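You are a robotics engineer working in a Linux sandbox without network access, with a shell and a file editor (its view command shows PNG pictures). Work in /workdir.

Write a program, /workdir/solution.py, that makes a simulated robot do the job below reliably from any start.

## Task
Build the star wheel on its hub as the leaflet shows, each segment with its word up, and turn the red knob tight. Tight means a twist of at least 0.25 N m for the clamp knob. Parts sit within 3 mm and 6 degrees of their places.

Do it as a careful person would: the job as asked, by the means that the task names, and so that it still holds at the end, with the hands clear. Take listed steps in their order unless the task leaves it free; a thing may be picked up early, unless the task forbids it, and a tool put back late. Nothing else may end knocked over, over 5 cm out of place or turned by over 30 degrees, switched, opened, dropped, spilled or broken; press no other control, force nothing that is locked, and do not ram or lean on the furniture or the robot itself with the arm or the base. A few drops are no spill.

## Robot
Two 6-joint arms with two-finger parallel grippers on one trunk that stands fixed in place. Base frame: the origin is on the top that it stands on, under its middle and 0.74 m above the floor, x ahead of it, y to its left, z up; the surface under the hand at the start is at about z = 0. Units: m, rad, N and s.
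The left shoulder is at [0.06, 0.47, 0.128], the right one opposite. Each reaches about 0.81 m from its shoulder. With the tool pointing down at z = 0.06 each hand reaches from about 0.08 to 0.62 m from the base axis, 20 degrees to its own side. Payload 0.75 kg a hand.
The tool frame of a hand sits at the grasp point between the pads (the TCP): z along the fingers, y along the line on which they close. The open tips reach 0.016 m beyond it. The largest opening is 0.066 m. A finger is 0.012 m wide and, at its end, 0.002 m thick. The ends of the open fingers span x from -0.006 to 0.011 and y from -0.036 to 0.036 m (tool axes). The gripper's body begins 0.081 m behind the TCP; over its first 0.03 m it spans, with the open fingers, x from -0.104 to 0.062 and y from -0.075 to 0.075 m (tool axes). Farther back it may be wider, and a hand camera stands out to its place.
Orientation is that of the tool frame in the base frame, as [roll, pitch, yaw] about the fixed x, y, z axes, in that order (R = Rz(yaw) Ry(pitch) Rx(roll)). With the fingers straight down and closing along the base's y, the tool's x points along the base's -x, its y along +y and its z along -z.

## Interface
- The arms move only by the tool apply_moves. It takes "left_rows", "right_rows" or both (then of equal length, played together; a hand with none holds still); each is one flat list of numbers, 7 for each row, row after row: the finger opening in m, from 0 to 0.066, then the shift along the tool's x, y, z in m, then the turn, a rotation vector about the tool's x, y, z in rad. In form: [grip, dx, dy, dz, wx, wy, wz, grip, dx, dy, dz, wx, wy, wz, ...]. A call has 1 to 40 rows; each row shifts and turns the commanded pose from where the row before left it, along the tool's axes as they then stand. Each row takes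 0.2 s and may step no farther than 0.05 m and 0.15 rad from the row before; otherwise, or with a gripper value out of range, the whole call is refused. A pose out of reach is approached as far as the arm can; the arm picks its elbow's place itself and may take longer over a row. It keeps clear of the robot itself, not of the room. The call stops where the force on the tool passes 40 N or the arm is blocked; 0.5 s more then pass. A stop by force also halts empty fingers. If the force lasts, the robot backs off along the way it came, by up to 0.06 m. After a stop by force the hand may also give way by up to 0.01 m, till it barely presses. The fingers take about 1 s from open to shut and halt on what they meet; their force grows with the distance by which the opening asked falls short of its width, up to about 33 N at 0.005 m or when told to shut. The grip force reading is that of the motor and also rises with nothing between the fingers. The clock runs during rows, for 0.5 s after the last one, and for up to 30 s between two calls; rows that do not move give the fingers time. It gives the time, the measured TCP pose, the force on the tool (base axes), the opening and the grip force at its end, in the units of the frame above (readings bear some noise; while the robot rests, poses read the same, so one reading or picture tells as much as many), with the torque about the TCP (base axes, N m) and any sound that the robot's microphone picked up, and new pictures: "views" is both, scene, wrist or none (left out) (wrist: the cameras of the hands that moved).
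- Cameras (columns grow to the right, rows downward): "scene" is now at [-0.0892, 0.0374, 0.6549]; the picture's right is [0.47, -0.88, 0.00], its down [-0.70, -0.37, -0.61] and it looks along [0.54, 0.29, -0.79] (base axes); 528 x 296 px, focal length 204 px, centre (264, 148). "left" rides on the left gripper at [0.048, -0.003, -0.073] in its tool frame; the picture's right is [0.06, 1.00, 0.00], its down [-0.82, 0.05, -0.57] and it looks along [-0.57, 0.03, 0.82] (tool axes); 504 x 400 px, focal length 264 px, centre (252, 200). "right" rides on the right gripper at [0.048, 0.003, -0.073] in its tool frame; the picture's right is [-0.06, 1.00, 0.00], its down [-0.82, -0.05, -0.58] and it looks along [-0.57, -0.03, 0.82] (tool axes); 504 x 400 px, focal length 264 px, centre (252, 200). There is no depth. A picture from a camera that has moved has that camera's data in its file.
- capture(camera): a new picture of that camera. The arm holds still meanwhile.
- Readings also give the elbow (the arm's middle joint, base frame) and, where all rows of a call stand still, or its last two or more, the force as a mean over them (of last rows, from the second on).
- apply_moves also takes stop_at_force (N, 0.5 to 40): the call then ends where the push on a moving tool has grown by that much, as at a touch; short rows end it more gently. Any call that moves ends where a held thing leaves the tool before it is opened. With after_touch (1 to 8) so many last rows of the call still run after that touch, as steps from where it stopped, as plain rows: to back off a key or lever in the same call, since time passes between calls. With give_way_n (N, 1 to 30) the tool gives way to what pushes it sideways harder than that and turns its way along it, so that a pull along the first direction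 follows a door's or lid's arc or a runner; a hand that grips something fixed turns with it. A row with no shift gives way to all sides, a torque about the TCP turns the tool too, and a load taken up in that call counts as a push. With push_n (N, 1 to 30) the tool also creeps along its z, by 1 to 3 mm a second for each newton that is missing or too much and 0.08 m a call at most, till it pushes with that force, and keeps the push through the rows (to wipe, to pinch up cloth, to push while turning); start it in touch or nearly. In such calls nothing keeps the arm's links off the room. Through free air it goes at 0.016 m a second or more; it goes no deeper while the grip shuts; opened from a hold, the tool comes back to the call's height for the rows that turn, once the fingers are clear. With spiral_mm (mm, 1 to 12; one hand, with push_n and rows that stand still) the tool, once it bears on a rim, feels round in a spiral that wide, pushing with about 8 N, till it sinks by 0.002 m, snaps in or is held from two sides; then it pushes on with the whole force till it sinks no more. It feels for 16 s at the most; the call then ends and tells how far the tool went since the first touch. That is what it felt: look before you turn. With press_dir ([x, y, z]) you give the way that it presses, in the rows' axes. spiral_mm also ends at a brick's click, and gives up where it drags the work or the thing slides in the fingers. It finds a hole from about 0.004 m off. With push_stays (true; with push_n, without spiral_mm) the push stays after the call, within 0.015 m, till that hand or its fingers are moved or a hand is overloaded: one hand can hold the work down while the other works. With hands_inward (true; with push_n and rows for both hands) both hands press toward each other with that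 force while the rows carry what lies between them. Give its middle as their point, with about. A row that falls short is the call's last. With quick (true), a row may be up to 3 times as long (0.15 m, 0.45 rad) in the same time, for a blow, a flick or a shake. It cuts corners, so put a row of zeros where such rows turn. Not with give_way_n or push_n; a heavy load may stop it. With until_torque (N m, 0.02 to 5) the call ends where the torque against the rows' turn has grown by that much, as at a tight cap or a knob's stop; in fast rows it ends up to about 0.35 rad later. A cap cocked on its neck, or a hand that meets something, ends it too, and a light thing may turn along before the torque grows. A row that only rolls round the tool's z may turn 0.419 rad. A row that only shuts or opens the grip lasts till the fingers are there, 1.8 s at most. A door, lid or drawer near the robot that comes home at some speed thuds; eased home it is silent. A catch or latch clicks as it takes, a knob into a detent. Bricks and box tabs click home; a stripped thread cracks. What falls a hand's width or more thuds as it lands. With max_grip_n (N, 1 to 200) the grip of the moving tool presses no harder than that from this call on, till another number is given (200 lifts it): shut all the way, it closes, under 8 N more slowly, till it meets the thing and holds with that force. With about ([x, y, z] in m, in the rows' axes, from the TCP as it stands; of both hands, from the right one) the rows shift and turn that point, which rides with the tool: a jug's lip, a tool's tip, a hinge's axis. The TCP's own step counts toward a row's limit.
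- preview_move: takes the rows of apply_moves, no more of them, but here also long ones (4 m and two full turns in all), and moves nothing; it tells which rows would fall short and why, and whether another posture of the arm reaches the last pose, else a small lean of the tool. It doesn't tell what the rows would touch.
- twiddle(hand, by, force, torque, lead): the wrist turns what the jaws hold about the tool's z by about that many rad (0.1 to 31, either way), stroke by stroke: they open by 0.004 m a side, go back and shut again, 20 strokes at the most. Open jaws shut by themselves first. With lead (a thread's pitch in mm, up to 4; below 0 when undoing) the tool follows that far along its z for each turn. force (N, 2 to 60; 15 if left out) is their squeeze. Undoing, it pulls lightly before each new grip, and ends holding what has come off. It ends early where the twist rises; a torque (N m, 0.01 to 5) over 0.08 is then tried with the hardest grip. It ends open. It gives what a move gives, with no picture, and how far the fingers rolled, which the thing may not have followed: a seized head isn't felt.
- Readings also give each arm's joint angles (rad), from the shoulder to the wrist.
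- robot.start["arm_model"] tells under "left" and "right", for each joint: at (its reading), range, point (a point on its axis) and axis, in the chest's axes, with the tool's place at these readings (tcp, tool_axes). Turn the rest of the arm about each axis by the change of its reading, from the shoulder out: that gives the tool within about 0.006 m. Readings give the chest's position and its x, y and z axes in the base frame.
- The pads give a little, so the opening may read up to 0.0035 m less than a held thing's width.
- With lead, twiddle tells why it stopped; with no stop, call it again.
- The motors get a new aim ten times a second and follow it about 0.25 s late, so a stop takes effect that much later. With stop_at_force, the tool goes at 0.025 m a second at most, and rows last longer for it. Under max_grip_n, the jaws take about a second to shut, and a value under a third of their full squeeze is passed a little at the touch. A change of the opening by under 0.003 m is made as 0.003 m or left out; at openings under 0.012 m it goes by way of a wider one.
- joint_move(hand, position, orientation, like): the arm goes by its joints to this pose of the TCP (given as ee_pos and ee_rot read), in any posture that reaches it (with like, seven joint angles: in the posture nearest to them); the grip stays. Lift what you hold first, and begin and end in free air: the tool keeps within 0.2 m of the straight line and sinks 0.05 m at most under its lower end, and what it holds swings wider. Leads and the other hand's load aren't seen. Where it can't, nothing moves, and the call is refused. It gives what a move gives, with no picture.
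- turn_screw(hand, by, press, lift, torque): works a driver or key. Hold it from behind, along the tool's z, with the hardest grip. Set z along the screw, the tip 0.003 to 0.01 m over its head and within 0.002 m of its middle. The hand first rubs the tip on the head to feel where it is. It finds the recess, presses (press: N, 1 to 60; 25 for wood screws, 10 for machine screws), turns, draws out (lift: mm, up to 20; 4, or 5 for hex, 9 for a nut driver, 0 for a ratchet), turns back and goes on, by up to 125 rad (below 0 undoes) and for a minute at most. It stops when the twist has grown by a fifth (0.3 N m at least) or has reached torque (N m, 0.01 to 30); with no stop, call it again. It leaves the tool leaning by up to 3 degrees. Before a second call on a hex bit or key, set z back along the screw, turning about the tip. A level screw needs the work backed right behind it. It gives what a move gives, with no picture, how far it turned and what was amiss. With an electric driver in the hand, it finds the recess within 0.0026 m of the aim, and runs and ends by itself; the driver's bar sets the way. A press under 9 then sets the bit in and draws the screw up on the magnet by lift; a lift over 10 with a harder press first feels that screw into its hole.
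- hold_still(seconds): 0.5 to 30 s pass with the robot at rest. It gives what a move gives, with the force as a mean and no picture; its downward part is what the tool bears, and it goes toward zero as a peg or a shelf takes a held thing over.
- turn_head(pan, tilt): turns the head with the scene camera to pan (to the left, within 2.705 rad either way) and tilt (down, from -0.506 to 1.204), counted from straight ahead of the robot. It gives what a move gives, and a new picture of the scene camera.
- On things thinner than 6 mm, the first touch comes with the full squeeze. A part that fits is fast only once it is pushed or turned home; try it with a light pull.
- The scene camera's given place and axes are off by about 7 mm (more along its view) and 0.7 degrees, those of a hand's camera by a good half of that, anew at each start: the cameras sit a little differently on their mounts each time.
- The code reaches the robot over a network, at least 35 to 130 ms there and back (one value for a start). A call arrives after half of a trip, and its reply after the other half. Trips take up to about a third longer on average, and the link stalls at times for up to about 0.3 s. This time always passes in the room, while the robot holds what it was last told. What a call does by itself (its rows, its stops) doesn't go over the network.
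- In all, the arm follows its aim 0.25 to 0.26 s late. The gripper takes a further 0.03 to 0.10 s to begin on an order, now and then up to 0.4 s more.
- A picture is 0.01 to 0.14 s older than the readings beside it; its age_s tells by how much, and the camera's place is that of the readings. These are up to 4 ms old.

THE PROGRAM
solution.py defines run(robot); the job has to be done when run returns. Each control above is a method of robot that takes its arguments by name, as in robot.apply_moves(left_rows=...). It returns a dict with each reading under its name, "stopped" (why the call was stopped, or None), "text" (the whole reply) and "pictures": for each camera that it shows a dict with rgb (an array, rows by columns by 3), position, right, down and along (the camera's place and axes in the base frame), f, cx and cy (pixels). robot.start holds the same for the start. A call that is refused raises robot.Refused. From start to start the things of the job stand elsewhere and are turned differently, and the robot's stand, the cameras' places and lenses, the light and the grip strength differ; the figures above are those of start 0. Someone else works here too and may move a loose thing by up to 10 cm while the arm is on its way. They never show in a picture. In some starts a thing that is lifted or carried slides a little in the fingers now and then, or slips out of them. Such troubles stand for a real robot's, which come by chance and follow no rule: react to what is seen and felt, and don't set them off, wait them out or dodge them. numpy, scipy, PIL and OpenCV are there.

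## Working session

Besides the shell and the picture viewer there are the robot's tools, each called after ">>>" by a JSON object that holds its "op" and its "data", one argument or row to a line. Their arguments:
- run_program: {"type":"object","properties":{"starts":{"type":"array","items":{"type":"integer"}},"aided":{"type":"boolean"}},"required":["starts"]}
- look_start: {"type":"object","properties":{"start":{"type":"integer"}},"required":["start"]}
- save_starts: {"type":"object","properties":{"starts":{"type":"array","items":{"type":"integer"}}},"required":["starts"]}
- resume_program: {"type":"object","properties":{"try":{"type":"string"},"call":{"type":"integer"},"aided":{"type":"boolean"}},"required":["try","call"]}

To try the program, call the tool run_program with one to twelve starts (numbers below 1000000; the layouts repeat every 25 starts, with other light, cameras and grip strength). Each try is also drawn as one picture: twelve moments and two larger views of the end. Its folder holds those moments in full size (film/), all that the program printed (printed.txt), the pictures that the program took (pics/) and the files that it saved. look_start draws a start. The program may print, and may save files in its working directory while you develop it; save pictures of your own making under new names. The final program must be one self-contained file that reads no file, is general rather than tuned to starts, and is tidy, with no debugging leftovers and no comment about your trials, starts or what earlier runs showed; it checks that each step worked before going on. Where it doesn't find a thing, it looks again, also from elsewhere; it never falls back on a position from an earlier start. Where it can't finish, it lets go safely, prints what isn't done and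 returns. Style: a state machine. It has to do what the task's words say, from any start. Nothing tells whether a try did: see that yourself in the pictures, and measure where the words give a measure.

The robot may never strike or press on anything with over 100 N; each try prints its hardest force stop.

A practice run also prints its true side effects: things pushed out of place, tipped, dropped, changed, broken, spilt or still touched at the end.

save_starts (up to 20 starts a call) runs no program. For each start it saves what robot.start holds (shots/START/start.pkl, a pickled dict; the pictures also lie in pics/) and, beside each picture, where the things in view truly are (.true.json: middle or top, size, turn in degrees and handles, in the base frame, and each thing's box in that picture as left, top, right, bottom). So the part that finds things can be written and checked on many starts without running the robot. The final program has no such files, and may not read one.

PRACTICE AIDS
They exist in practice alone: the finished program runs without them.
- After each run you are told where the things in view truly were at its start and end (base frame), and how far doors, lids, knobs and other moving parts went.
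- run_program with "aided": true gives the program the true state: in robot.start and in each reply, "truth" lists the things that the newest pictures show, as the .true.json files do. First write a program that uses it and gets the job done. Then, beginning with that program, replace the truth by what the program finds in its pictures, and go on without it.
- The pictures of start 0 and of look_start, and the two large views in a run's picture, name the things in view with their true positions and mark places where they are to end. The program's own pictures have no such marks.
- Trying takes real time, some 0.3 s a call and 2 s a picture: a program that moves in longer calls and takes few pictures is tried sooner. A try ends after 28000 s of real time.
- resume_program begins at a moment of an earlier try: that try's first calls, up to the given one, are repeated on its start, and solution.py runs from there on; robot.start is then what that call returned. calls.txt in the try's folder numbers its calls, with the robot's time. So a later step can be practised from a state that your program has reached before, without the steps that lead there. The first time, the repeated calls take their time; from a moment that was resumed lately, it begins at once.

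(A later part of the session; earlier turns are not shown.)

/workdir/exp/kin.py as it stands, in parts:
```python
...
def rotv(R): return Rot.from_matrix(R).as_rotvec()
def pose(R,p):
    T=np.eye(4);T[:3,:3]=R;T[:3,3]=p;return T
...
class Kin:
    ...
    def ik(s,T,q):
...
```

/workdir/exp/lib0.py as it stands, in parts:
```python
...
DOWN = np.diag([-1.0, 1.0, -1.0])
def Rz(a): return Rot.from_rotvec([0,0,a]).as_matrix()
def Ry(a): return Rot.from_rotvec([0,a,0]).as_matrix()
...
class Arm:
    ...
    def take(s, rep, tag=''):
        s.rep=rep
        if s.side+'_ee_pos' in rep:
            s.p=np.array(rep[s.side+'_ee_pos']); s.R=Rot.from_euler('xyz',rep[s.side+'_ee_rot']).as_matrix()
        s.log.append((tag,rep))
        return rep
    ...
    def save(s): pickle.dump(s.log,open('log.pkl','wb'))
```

View /workdir/view/a.png

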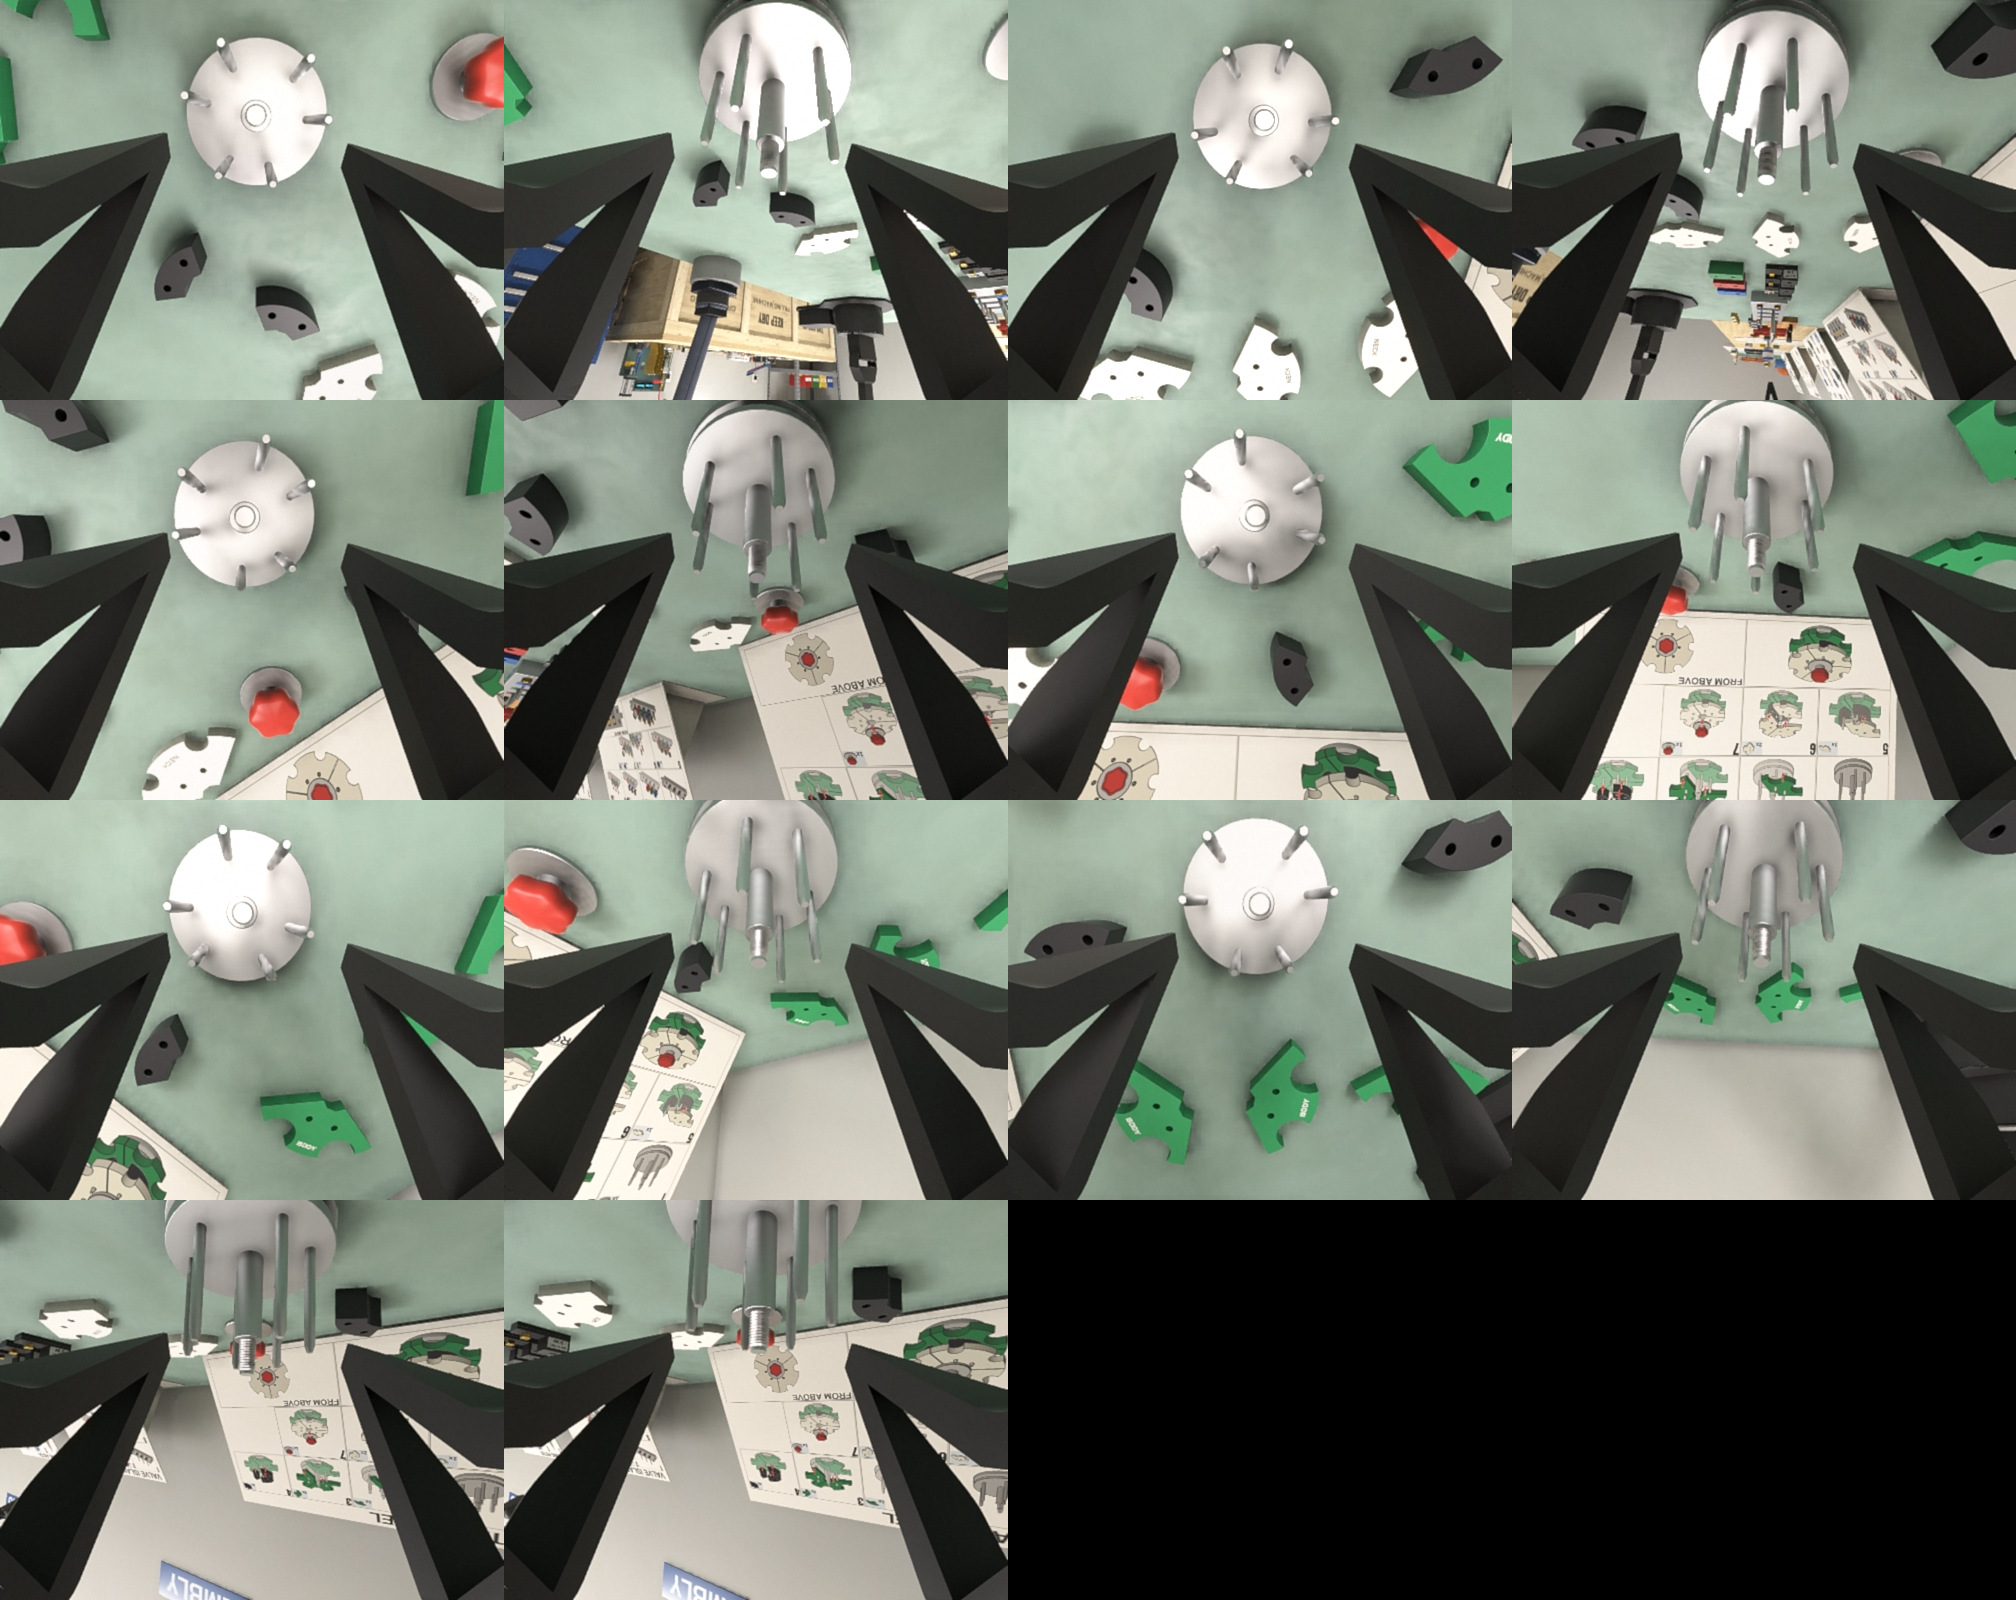

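```bash
cd /workdir; cat > tools/t2.py <<'E'
exec(open('exp/lib0.py').read());exec(open('exp/kin.py').read())
from PIL import Image
L=pickle.load(open('runs/005_start0/log.pkl','rb'))
ims=[]
for i,(tag,r) in enumerate(L):
    ex=[l for l in r['text'].split('\n') if not l.startswith(('clock','left_','right_','chest','head','left joints allow','right joints allow','taken','stops so'))]
    if ex: print(i,tag,ex)
    if tag in('green','fing','shut','half','knob','leaf','x'):
        for c,p in r.get('pictures',{}).items(): ims.append(p['rgb'])
for i in range(24,34): print(L[i][0],L[i][1].get('left_joint angles'))
print(len(ims))
ims+=[ims[0]*0]*3
Image.fromarray(np.vstack([np.hstack(ims[r*4:r*4+4]) for r in range(4)])).save('view/a.png')
k=Kin(L[0][1])
for ax in range(6):
    S=[r for t,r in L if t==f'id{ax}']
    print('axis',ax)
    p0=np.array(S[0]['left_ee_pos']);R0=Rot.from_euler('xyz',S[0]['left_ee_rot']).as_matrix();q0=np.array(S[0]['left_joint angles'])[k.J]
    if ax in(0,2,5):
      for r in S:
        print(np.round((r['cmd'][:3,3]-S[0]['cmd'][:3,3])*1000,1),np.round((r['left_ee_pos']-p0)*1000,1),np.round(rotv(Rot.from_euler('xyz',r['left_ee_rot']).as_matrix()@R0.T)*1000),np.round((np.array(r['left_joint angles'])[k.J]-q0)*1000),r['left_force'])
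E
python3 tools/t2.py
```

```text
27 hubside ["left hand out of reach, approached as far as the arm can: row 5 (row 5: the arm can't take that pose from this posture; short by 0.003 m and 0.035 rad)"]
40  ['the left upper arm leant on something, up to 29 N', 'stopped in row 5 (left hand): the arm was blocked (upper arm on something outside); the commanded pose is now the measured one']
41 spacer ['the left upper arm leant on something, up to 6 N']
hub [0.843, 0.41, 0.0, 1.401, -0.246, 1.66, 2.459]
hub None
 [0.682, -0.286, 0.0, 2.197, -0.04, 0.855, 0.103]
hubside [0.703, -0.393, 0.0, 2.641, -0.974, 0.094, 1.04]
hubside None
hubside [0.702, -0.339, 0.0, 2.566, -0.77, 0.106, 0.834]
hubside None
 [0.679, -0.272, 0.0, 2.169, -0.033, 0.902, 0.091]
 [0.234, -0.536, 0.0, 2.283, -0.016, 1.239, 0.019]
green [0.227, 0.162, 0.0, 1.962, -0.01, 1.37, 0.014]
15
axis 0
[0. 0. 0.] [0. 0. 0.] [0. 0. 0.] [0. 0. 0. 0. 0. 0.] [2.6, -1.2, 0.2]
[2. 0. 0.] [0.3 1.7 0. ] [-0. -0.  4.] [-4.  0.  0.  0.  0.  0.] [0.0, -0.9, -0.3]
[4. 0. 0.] [0.4 3.2 0.1] [1. 1. 9.] [-9.  0.  0.  0.  0.  0.] [-1.6, -0.3, -1.0]
[6. 0. 0.] [2.  3.5 1.7] [-0. -5.  9.] [-11.   2.  -7.   0.   2.   0.] [-2.7, -0.5, -0.9]
[8. 0. 0.] [3.  4.8 1.3] [-0. -5.  9.] [-14.   5. -10.   0.   2.  -3.] [-2.5, 0.2, -0.1]
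[10.  0.  0.] [4.7 6.5 0.8] [ 1. -4.  9.] [-19.  11. -15.   0.   2.  -8.] [-2.8, -0.3, -0.9]
[12.  0.  0.] [6.2 5.9 0.4] [ 0. -2.  9.] [-19.  16. -19.   0.   2.  -8.] [-3.1, -0.3, -1.5]
[12.  0.  0.] [6.4 6.  0.5] [ 0. -2.  9.] [-19.  16. -21.   0.   2.  -8.] [-1.7, -0.5, -0.8]
[10.  0.  0.] [6.5 6.  0.6] [ 1. -4.  9.] [-19.  16. -21.   0.   2.  -8.] [-0.5, 0.5, -0.8]
[8. 0. 0.] [6.7 6.  0.6] [-0. -5.  9.] [-19.  16. -21.   0.   0.  -8.] [2.1, 0.0, 0.2]
[6. 0. 0.] [ 4.9  6.3 -1.4] [1. 1. 9.] [-19.  16. -14.   0.  -2.  -8.] [3.7, 1.2, 0.4]
[4. 0. 0.] [ 4.1  6.1 -1.7] [-1.  1. 11.] [-18.  14. -10.   0.  -2.  -7.] [3.2, 0.2, 0.8]
[2. 0. 0.] [ 2.2  4.3 -0.9] [ 0.  0. 11.] [-12.   7.  -5.   0.  -2.  -1.] [3.1, 0.1, -0.3]
[0. 0. 0.] [ 0.5  4.3 -0.7] [ 0.  0. 11.] [-12.   2.   0.   0.  -2.  -1.] [2.9, 0.3, 0.3]
[-2.  0.  0.] [-1.1  3.5  0. ] [ 0.  0. 11.] [-9. -3.  5.  0. -2.  2.] [3.8, -0.1, 0.3]
[-4.  0.  0.] [-2.8  2.9 -0.7] [ 0.  0. 11.] [-7. -9. 14.  0. -5.  6.] [2.3, -0.1, -0.5]
[-6.  0.  0.] [-4.2  1.4 -0.5] [ 2.  1. 11.] [ -2. -12.  18.   0.  -5.   9.] [3.2, 0.5, -0.9]
[-8.  0.  0.] [-6.1 -0.1 -1. ] [ 2.  1. 11.] [  2. -17.  25.   0.  -7.  14.] [2.4, -0.6, -0.1]
[-10.   0.   0.] [-8.  -0.2 -0.3] [ 1. -2. 11.] [  3. -24.  32.   0.  -7.  14.] [4.1, 0.9, 0.2]
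[-12.   0.   0.] [-8.9 -1.7 -0.7] [ 1. -2.  9.] [  9. -26.  35.   0.  -9.  20.] [2.9, -0.7, 0.3]
[-12.   0.   0.] [-9.  -1.8 -0.8] [ 1. -2.  9.] [  9. -26.  35.   0.  -9.  20.] [3.3, 0.3, 0.0]
[-10.   0.   0.] [-9.  -1.9 -0.8] [ 1. -2.  9.] [  9. -28.  37.   0. -11.  20.] [1.7, -0.9, 0.2]
[-8.  0.  0.] [-9.  -1.9 -0.8] [ 1. -2.  9.] [  9. -28.  37.   0. -11.  20.] [0.0, 0.7, -1.3]
[-6.  0.  0.] [-8.9 -1.8 -0.7] [ 1. -2.  9.] [  9. -28.  37.   0. -11.  20.] [-1.5, 0.2, -0.5]
[-4.  0.  0.] [-7.6 -1.1  0.4] [ 1. -5.  9.] [  7. -26.  32.   0. -11.  16.] [-3.1, -0.5, -1.0]
[-2.  0.  0.] [-5.8 -0.7 -0.1] [ 1. -5.  9.] [  5. -21.  26.   0. -11.  14.] [-2.9, -0.5, -0.7]
[0. 0. 0.] [-4.7  0.6 -0.5] [-0. -4.  9.] [  0. -17.  23.   0. -11.  11.] [-2.9, 0.1, -0.3]
axis 1
axis 2
[0. 0. 0.] [0. 0. 0.] [0. 0. 0.] [0. 0. 0. 0. 0. 0.] [2.5, -1.8, -0.1]
[0. 0. 2.] [-0.7  0.5  0.9] [ 1.  3. -0.] [-2. -2.  0.  0.  4. -2.] [2.5, -0.4, -0.5]
[0. 0. 4.] [-1.9  1.   0.9] [ 1.  9. -0.] [-2. -4.  0.  0. 11. -2.] [0.7, -0.9, -0.8]
[0. 0. 6.] [-3.   1.3  2.4] [1. 9. 2.] [-2. -7.  0.  0. 16. -2.] [-0.1, -0.1, -1.8]
[0. 0. 8.] [-3.6  1.4  3.5] [ 0. 13.  2.] [-2. -7. -3.  0. 23. -2.] [-0.3, -0.6, -2.5]
[ 0.  0. 10.] [-3.5  1.1  5.6] [ 2. 14.  2.] [-2. -9. -8.  0. 30. -2.] [-0.6, 0.5, -1.2]
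[ 0.  0. 12.] [-3.4  1.4  6.7] [ 2. 14.  2.] [ -2.  -9. -12.   0.  33.  -2.] [-0.1, -0.9, -1.9]
[ 0.  0. 12.] [-3.3  1.4  6.9] [ 2. 14.  2.] [ -2.  -9. -12.   0.  33.  -2.] [0.4, -0.5, -2.0]
[ 0.  0. 10.] [-2.8  1.4  6.6] [ 1. 11.  2.] [ -2.  -9. -12.   0.  32.  -2.] [0.2, 1.0, -1.2]
[0. 0. 8.] [-1.4  1.4  6.7] [1. 3. 2.] [ -2.  -9. -12.   0.  25.  -4.] [2.1, -0.6, 0.8]
[0. 0. 6.] [-0.2  1.4  6.6] [ 1. -3.  0.] [ -4. -11. -12.   0.  18.  -4.] [1.3, 0.4, 0.4]
[0. 0. 4.] [0.2 1.3 5.7] [ 0. -6.  0.] [ -4. -11.  -8.   0.  11.  -4.] [1.4, -1.6, 0.9]
[0. 0. 2.] [-0.1  1.5  3.9] [ 1. -8.  0.] [ -4. -11.  -1.   0.   4.  -4.] [1.4, 0.9, 0.1]
[0. 0. 0.] [0.1 1.3 2.8] [-0. -9.  0.] [ -4. -11.   0.   0.  -2.  -4.] [2.2, 0.1, 0.7]
[ 0.  0. -2.] [-0.4  1.4  0.9] [ -1. -11.   0.] [ -4. -11.   7.   0. -10.  -4.] [0.7, -1.0, 1.6]
[ 0.  0. -4.] [-0.7  1.7 -0.5] [ -0. -13.   0.] [ -4. -11.  12.   0. -15.  -4.] [1.4, -0.2, 1.5]
[ 0.  0. -6.] [-1.3  1.5 -2.4] [ -1. -11.   0.] [ -4. -11.  19.   0. -21.  -4.] [0.8, -0.1, 1.1]
[ 0.  0. -8.] [-1.4  1.6 -3.4] [ -2. -13.   0.] [ -4. -11.  23.   0. -28.  -4.] [1.1, -0.7, 1.6]
[  0.   0. -10.] [-1.1  1.6 -4.3] [ -1. -14.   0.] [ -4.  -9.  26.   0. -33.  -4.] [0.4, -0.6, 1.7]
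[  0.   0. -12.] [-0.2  1.7 -7.5] [ -1. -17.   0.] [ -4.  -4.  30.   0. -43.  -4.] [0.4, -0.6, 1.6]
[  0.   0. -12.] [-0.2  1.7 -7.6] [ -1. -17.   0.] [ -4.  -4.  30.   0. -43.  -4.] [0.1, -0.7, 1.6]
[  0.   0. -10.] [-1.   1.7 -7.7] [ -0. -13.   0.] [ -4.  -4.  30.   0. -40.  -4.] [-0.9, 0.3, 0.8]
[ 0.  0. -8.] [-2.3  1.7 -7.5] [ 0. -6.  0.] [ -4.  -4.  30.   0. -33.  -4.] [-2.0, 0.0, -0.5]
[ 0.  0. -6.] [-3.8  2.  -7.1] [1. 3. 2.] [ -4.  -4.  30.   0. -24.  -4.] [-1.7, -0.4, -1.4]
[ 0.  0. -4.] [-3.4  1.9 -5.8] [1. 3. 2.] [ -4.  -4.  25.   0. -19.  -4.] [-2.0, 0.1, -1.3]
[ 0.  0. -2.] [-4.5  2.2 -5.2] [0. 9. 2.] [ -4.  -4.  23.   0. -12.  -4.] [-1.2, -0.6, -2.7]
[0. 0. 0.] [-4.2  2.2 -4.1] [0. 9. 2.] [-4. -4. 19.  0. -7. -4.] [-0.9, -0.9, -0.9]
axis 3
axis 4
axis 5
[0. 0. 0.] [0. 0. 0.] [0. 0. 0.] [0. 0. 0. 0. 0. 0.] [-2.3, 0.1, -0.7]
[0. 0. 0.] [ 0.2 -0.1  0.6] [-0.  8. 10.] [ 0.  5. -6.  2.  9.  9.] [-2.6, -0.3, -0.6]
[0. 0. 0.] [ 0.7 -0.2  0.3] [-4.  7. 13.] [-3.  7. -7.  5.  9. 11.] [-2.2, -0.6, -0.2]
[0. 0. 0.] [0.9 0.1 0.1] [-4.  7. 32.] [-3.  7. -7.  5.  9. 26.] [-2.8, -0.8, -0.7]
[0. 0. 0.] [1.  0.1 0. ] [-3.  8. 38.] [-3.  8. -9.  5.  9. 33.] [-3.1, 0.5, -0.6]
[0. 0. 0.] [ 1.7  0.6 -0.1] [ 1.  2. 56.] [-3.  8. -9.  4.  5. 53.] [-2.8, -0.9, -1.1]
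[0. 0. 0.] [ 1.7  0.6 -0.3] [ 2.  5. 63.] [-3.  8. -9.  4.  5. 61.] [-2.5, 0.4, -0.5]
[0. 0. 0.] [ 1.8  0.6 -0.2] [ 2.  5. 65.] [-3. 10. -9.  4.  5. 61.] [-3.3, 1.1, -1.1]
[0. 0. 0.] [ 1.9  0.7 -0.1] [ 2.  5. 65.] [ -3.  10. -11.   4.   5.  61.] [-1.6, 0.3, -0.3]
[0. 0. 0.] [ 2.   0.7 -0.1] [ 2.  5. 59.] [ -3.  10. -11.   4.   5.  56.] [-1.9, -0.1, -0.9]
[0. 0. 0.] [ 2.5  0.4 -0.3] [-2.  2. 40.] [ -3.  10. -11.   5.   4.  37.] [0.3, 0.2, 0.2]
[0. 0. 0.] [ 2.6  0.4 -0.3] [-2.  2. 35.] [ -3.  10. -11.   5.   4.  30.] [-0.5, -0.8, 0.2]
[0. 0. 0.] [ 2.6  0.6 -0.3] [-2.  2. 17.] [ -3.  10. -11.   5.   4.  13.] [0.5, 0.4, 0.3]
[0. 0. 0.] [ 2.4  0.6 -0.2] [-3.  4. 10.] [ -3.  10. -11.   5.   5.   6.] [0.4, -0.8, -1.2]
[0. 0. 0.] [ 2.2  0.7 -0.2] [-4.  5. -4.] [ -3.  10. -11.   4.   5.  -7.] [0.5, -0.2, -1.0]
[0. 0. 0.] [ 2.   0.9 -0.1] [ -3.   5. -18.] [ -3.  10. -11.   4.   7. -21.] [-0.7, -0.2, -0.6]
[0. 0. 0.] [ 2.   0.9 -0.1] [ -4.   5. -26.] [ -3.  10. -11.   4.   7. -29.] [0.6, -0.1, -0.4]
[0. 0. 0.] [2.  0.8 0. ] [ -5.   6. -40.] [ -5.  10. -11.   4.   7. -45.] [-0.3, -0.1, -0.2]
[0. 0. 0.] [2.  0.9 0. ] [ -6.   6. -52.] [ -5.  10. -11.   4.   7. -57.] [-0.1, -0.4, 0.7]
[0. 0. 0.] [2.1 0.9 0. ] [ -5.   6. -63.] [ -5.  10. -11.   2.   7. -68.] [-1.2, 0.4, -0.2]
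[0. 0. 0.] [2.1 1.  0.1] [ -5.   6. -63.] [ -5.  10. -11.   2.   7. -68.] [-0.8, -0.2, 0.0]
[0. 0. 0.] [2.1 1.  0.1] [ -6.   6. -61.] [ -5.  10. -11.   2.   7. -66.] [-1.5, 0.3, 0.6]
[0. 0. 0.] [2.2 1.  0.1] [ -5.   7. -53.] [ -5.  10. -11.   2.   7. -56.] [-0.7, 0.5, 1.0]
[0. 0. 0.] [2.2 1.  0.1] [ -5.   4. -40.] [ -5.  10. -11.   2.   7. -45.] [-0.2, 0.4, -0.3]
[0. 0. 0.] [2.2 1.  0.2] [ -4.   6. -28.] [ -5.  10. -11.   2.   7. -33.] [-2.5, 0.6, -0.7]
[0. 0. 0.] [2.3 1.  0.2] [ -4.   6. -16.] [ -5.  10. -13.   2.   7. -21.] [-1.5, 0.7, -0.8]
[0. 0. 0.] [2.3 1.  0.2] [-2.  3. -5.] [ -5.  10. -13.   2.   7.  -8.] [0.3, -0.4, -0.9]
```

View /workdir/view/a.png

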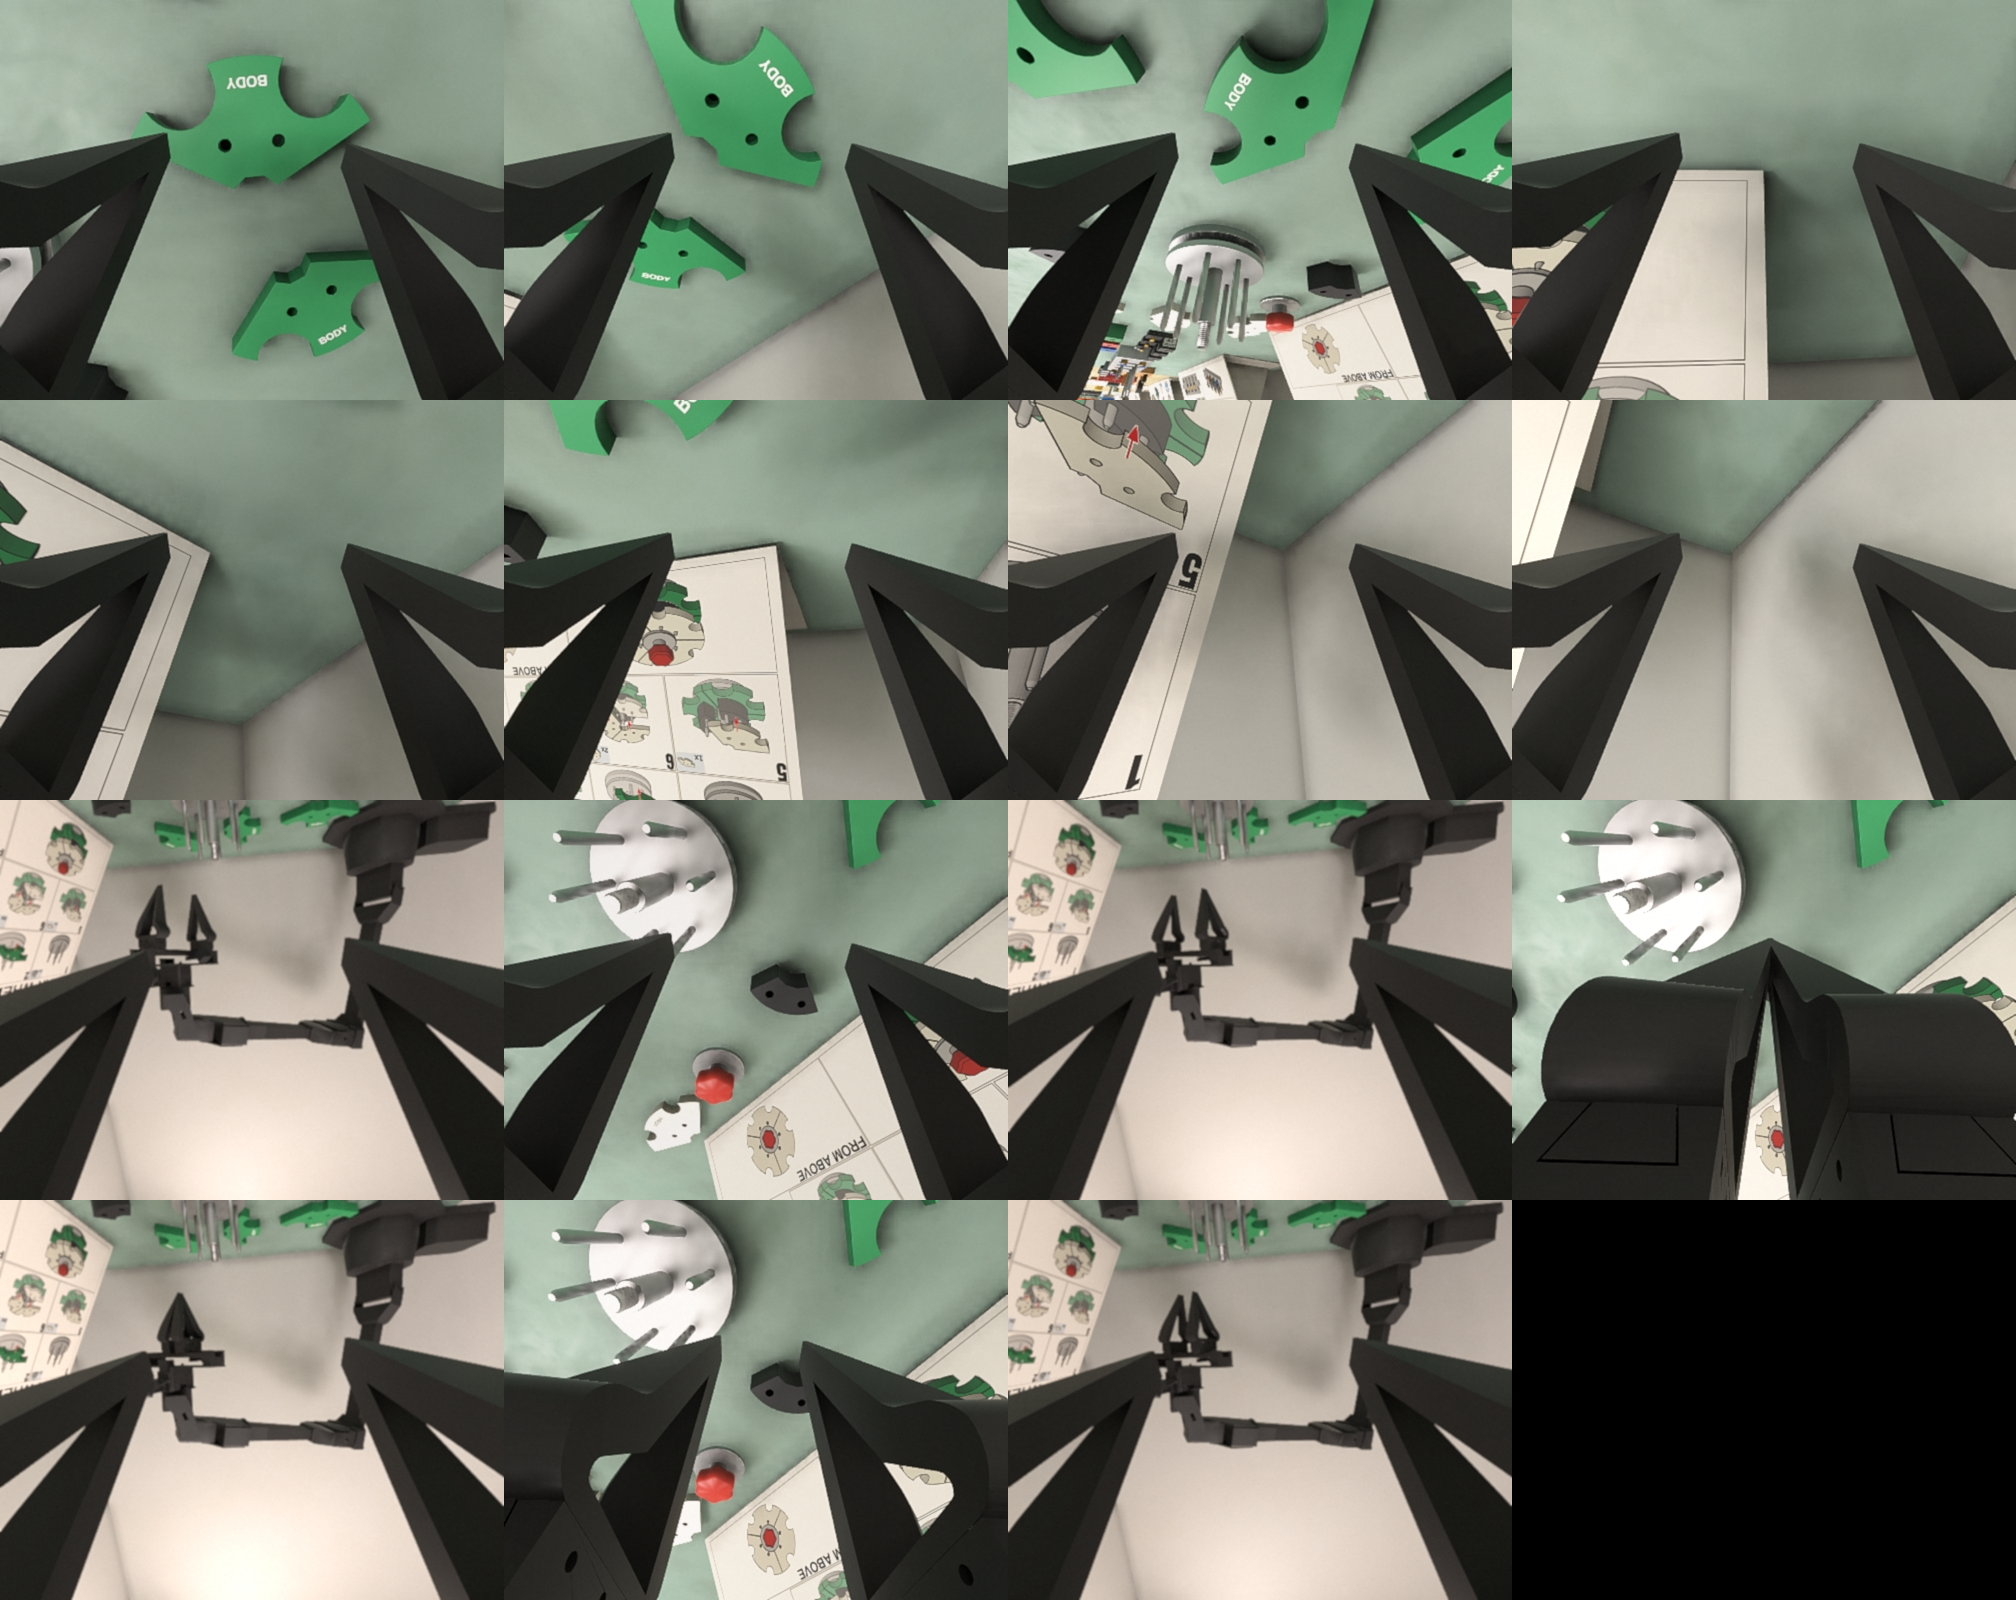

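```bash
cd /workdir; cat > tools/t3.py <<'E'
exec(open('exp/lib0.py').read());exec(open('exp/kin.py').read())
import cv2,json
def ortho(p,z=0,res=0.002,x0=0.8,y0=0.75,n=(460,500)):
    r,c=np.mgrid[:n[0],:n[1]]
    P=np.stack([x0-r*res,y0-c*res,np.full(r.shape,z)],-1)-p['position']
    d=P@p['along'];u=P@p['right']/d*p['f']+p['cx'];v=P@p['down']/d*p['f']+p['cy']
    u[d<0.01]=-9
    return cv2.remap(p['rgb'],(u-.5).astype('f4'),(v-.5).astype('f4'),cv2.INTER_LINEAR)
t=[]
for i in [0,1,2,4,9,14,22,24,26,27,28,29]:
    s=pickle.load(open(f'shots/{i}/start.pkl','rb'))
    o=ortho(s['pictures']['scene'])
    for y in (0.6,0.55,0): cv2.line(o,(int((0.75-y)/.002),0),(int((0.75-y)/.002),460),(255,0,0),1)
    for x in (0.6,0): cv2.line(o,(0,int((0.8-x)/.002)),(500,int((0.8-x)/.002)),(255,0,0),1)
    t.append(o)
cv2.imwrite('view/a.png',np.vstack([np.hstack(t[r*4:r*4+4]) for r in range(3)])[...,::-1])
k=Kin(s)
for r,az in [(0.14,0),(0.14,-60),(0.16,-60),(0.2,-30),(0.2,-60),(0.2,-90),(0.25,-60),(0.29,-90),(0.3,-60)]:
  for z in (0.02,0.1,0.15):
    a=np.radians(az);T=pose(Rz(a)@DOWN,[.06+r*np.cos(a),.47+r*np.sin(a),z])
    q,e=k.ik(T,[-a,-.2,2,0,1.3,0])
    corner=-0.3*np.sin(-q[1])
    print(r,az,z,q[[1,2,4]],'corner r',round(corner,3),'y',round(.47+corner*np.sin(a),3),e<1e-4)
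E
python3 tools/t3.py
```

```text
0.14 0 0.02 [-0.4618  2.7774  0.8268] corner r -0.134 y 0.47 True
0.14 0 0.1 [-0.683   2.5885  1.237 ] corner r -0.189 y 0.47 True
0.14 0 0.15 [-0.735   2.4421  1.4354] corner r -0.201 y 0.47 True
0.14 -60 0.02 [-0.4612  2.7771  0.8266] corner r -0.134 y 0.586 True
0.14 -60 0.1 [-0.6824  2.5882  1.2367] corner r -0.189 y 0.634 True
0.14 -60 0.15 [-0.7345  2.4419  1.4352] corner r -0.201 y 0.644 True
0.16 -60 0.02 [-0.3759  2.7182  0.8002] corner r -0.11 y 0.565 True
0.16 -60 0.1 [-0.5946  2.5413  1.1958] corner r -0.168 y 0.616 True
0.16 -60 0.15 [-0.6531  2.4005  1.395 ] corner r -0.182 y 0.628 True
0.2 -30 0.02 [-0.2287  2.5934  0.7777] corner r -0.068 y 0.504 True
0.2 -30 0.1 [-0.4343  2.4366  1.1402] corner r -0.126 y 0.533 True
0.2 -30 0.15 [-0.4994  2.3062  1.3356] corner r -0.144 y 0.542 True
0.2 -60 0.02 [-0.2286  2.5933  0.7777] corner r -0.068 y 0.529 True
0.2 -60 0.1 [-0.4341  2.4365  1.1401] corner r -0.126 y 0.579 True
0.2 -60 0.15 [-0.4992  2.3061  1.3356] corner r -0.144 y 0.594 True
0.2 -90 0.02 [-0.2286  2.5934  0.7777] corner r -0.068 y 0.538 True
0.2 -90 0.1 [-0.4342  2.4366  1.1402] corner r -0.126 y 0.596 True
0.2 -90 0.15 [-0.4993  2.3062  1.3356] corner r -0.144 y 0.614 True
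0.25 -60 0.02 [-0.0719  2.4264  0.788 ] corner r -0.022 y 0.489 True
0.25 -60 0.1 [-0.2558  2.288   1.1102] corner r -0.076 y 0.536 True
0.25 -60 0.15 [-0.3216  2.1683  1.2958] corner r -0.095 y 0.552 True
0.29 -90 0.02 [0.0411 2.2847 0.8168] corner r 0.012 y 0.458 True
0.29 -90 0.1 [-0.1253  2.1568  1.111 ] corner r -0.037 y 0.507 True
0.29 -90 0.15 [-0.1883  2.0433  1.2874] corner r -0.056 y 0.526 True
0.3 -60 0.02 [0.0684 2.2479 0.8262] corner r 0.02 y 0.452 True
0.3 -60 0.1 [-0.0938  2.1221  1.1141] corner r -0.028 y 0.494 True
0.3 -60 0.15 [-0.1557  2.0099  1.2883] corner r -0.047 y 0.51 True
```

View /workdir/view/a.png

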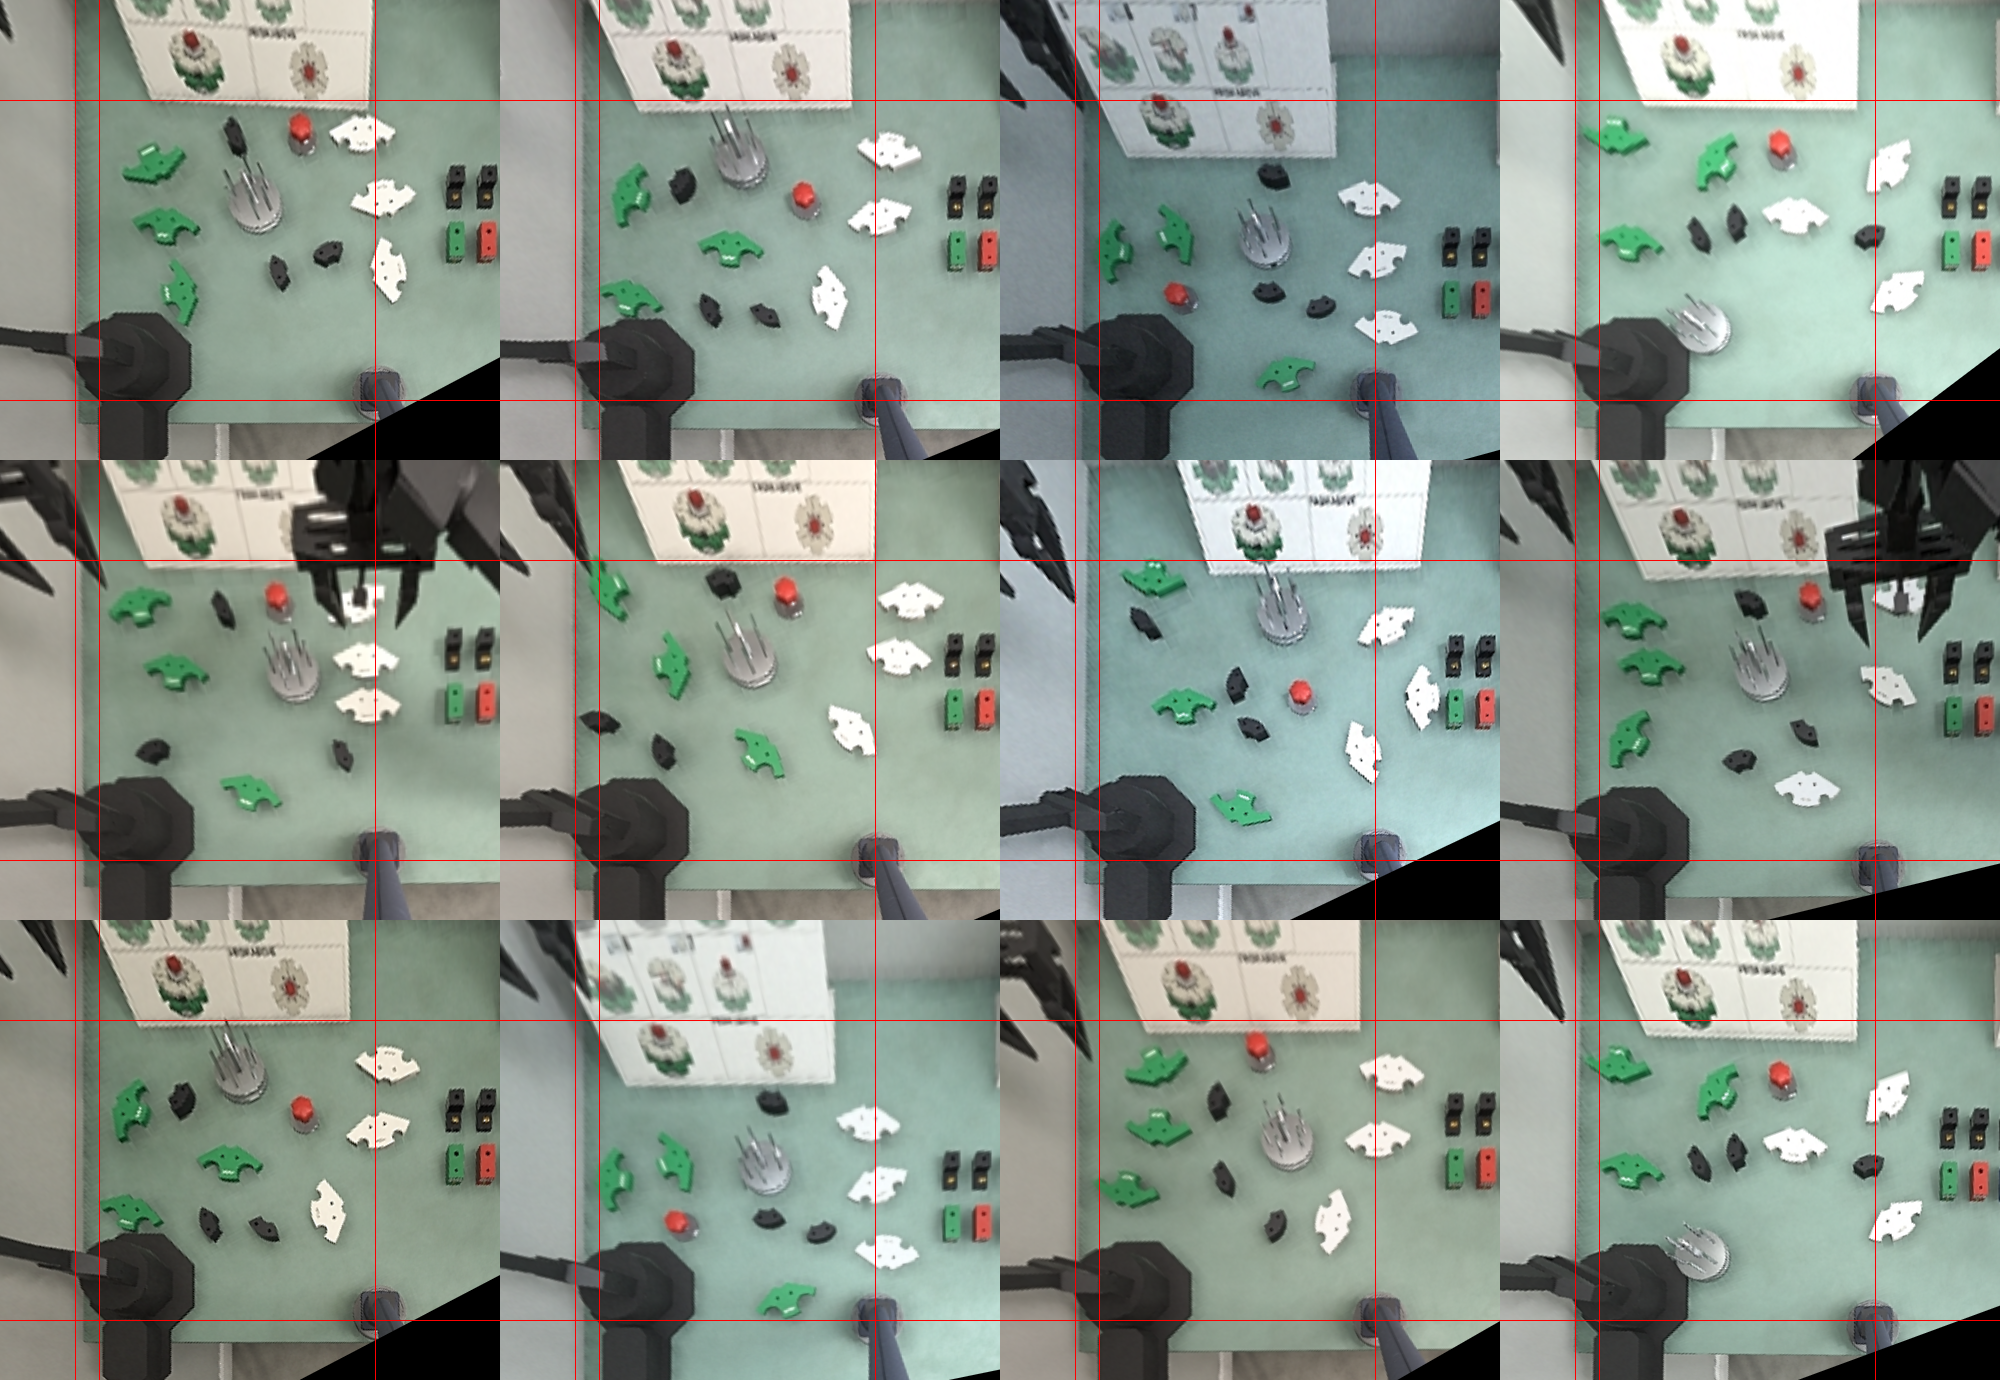

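```bash
cd /workdir; cat > exp/lib1.py <<'E'
class Arm2(Arm):
    def __init__(s,robot,side='left'):
        super().__init__(robot,side);s.cmd=pose(s.R,s.p);s.k=Kin(robot.start,side)
    def jm(s,T,tag='jm'):
        rep=s.r.joint_move(hand=s.side,position=[float(x) for x in T[:3,3]],orientation=[float(x) for x in Rot.from_matrix(T[:3,:3]).as_euler('xyz')])
        s.take(rep,tag);s.cmd=pose(s.R,s.p);rep['cmd']=s.cmd.copy();s.pr(tag);return rep
    def pr(s,tag):
        r=s.rep;k=s.side
        ex=[l for l in r['text'].split('\n') if not l.startswith(('clock','left_','right_','chest','head','left joints allow','right joints allow','taken','stops so'))]
        print(tag,'t',r['clock'],'p',s.p,'err',np.round((s.p-s.cmd[:3,3])*1000,1),np.round(rotv(s.R@s.cmd[:3,:3].T)*1000),'F',r[k+'_force'],r[k+'_ft_torque'],'w',r[k+'_width'],r[k+'_grip_force'],*ex)
    def to(s,T,tag='',views=None,step=0.04,ang=0.12,quiet=False,hold=0,**kw):
        rows=s.rows(s.cmd[:3,3],s.cmd[:3,:3],T[:3,3],T[:3,:3],step,ang)+[s.grip,0,0,0,0,0,0]*hold
        if views: kw['views']=views
        rep=s.r.apply_moves(**{s.side+'_rows':rows},**kw)
        s.take(rep,tag)
        s.cmd=T.copy()
        if rep['stopped'] or 'out of reach' in rep['text']: s.cmd=pose(s.R,s.p);quiet=False
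        rep['cmd']=s.cmd.copy()
        if not quiet: s.pr(tag)
        return rep
    def snap(s,tag,cam=None):
        last=s.rep
        rep=dict(last);rep.update(s.r.capture(camera=cam or s.side));rep['cmd']=s.cmd.copy();s.log.append((tag,rep));return rep
def look(target,dist,yaw,tilt):
    "tool pose whose camera sees target a bit above the fingertips"
    R=Rz(yaw)@Ry(tilt)@DOWN
    cam=np.array([0.048,-0.003,-0.073]);d=np.array([-0.30,0.01,0.954])
    return pose(R,np.array(target)-R@(cam+d*dist))
E
cat > exp/e3.py <<'E'
def run(robot):
    a=Arm2(robot);b=Arm2(robot,'right');b.log=a.log
    def shot(T,tag):
        a.to(T,'',hold=1);a.snap(tag)
    a.to(pose(Rz(-0.8)@DOWN,[0.33,0.2,0.2]))
    for tag,c in [('spacer',[0.27,0.095,0.028]),('white',[0.241,-0.02,0.012]),('knob',[0.498,0.147,0.03])]:
        az=np.arctan2(c[1]-0.47,c[0]-0.06)
        a.to(look(c,0.24,az,-0.3))
        for yaw,tilt,d in ([(0,0.3,0.14),(1.2,0.0,0.14),(-1.2,-0.3,0.14)] if tag=='spacer' else [(0,0.1,0.15),(0.6,-0.1,0.15),(-0.3,-0.6,0.15)]):
            shot(look(c,d,az+yaw,tilt),tag)
        if tag=='knob': shot(look([0.498,0.147,0.02],0.14,az-0.3,-0.9),tag)
        a.to(look(c,0.24,az,-0.3))
    R=Ry(-0.55)@DOWN
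    for y,z in [(0.10,0.24),(0.18,0.24)]:
        shot(pose(R,[0.6,y,z]),'leaf')
    a.to(pose(DOWN,[0.33,0.1,0.16]))
    b.jm(look([0.33,0.1,0.22],0.24,np.pi/2,-1.2));b.snap('fing')
    shot(pose(Rz(-np.pi/2)@DOWN,[0.33,0.1,0.16]),'x');b.snap('fing')
    shot(pose(Rz(np.pi/2)@DOWN,[0.33,0.1,0.16]),'x');b.snap('fing')
    b.to(look([0.33,0.1,0.19],0.17,np.pi/2,-1.2));b.snap('fing')
    shot(pose(DOWN,[0.33,0.1,0.16]),'x');b.snap('fing')
    for g in (0.05,0.04,0.03,0.02):
        a.grip=g
        a.to(a.cmd,hold=4);a.snap('grip')
    a.save()
E
cat exp/lib0.py exp/kin.py exp/lib1.py exp/e3.py > solution.py
cat > tools/mont.py <<'E'
import sys,pickle,glob,numpy as np,cv2
d=sys.argv[1];tags=sys.argv[2].split(',');n=int(sys.argv[3]) if len(sys.argv)>3 else 4
L=pickle.load(open(glob.glob(f'runs/{d}*')[0]+'/log.pkl','rb'));ims=[]
for i,(t,r) in enumerate(L):
    if t in tags:
        for c,p in r.get('pictures',{}).items():
            im=np.zeros((400,504,3),np.uint8);a=p['rgb'][:400,:504];im[:a.shape[0],:a.shape[1]]=a
            cv2.putText(im,f'{i} {t}',(5,18),0,.55,(255,0,255),2);ims.append(im)
while len(ims)%n: ims.append(ims[0]*0)
cv2.imwrite('view/a.png',np.vstack([np.hstack(ims[r*n:r*n+n]) for r in range(len(ims)//n)])[...,::-1])
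E
```

```text
(no output)
```

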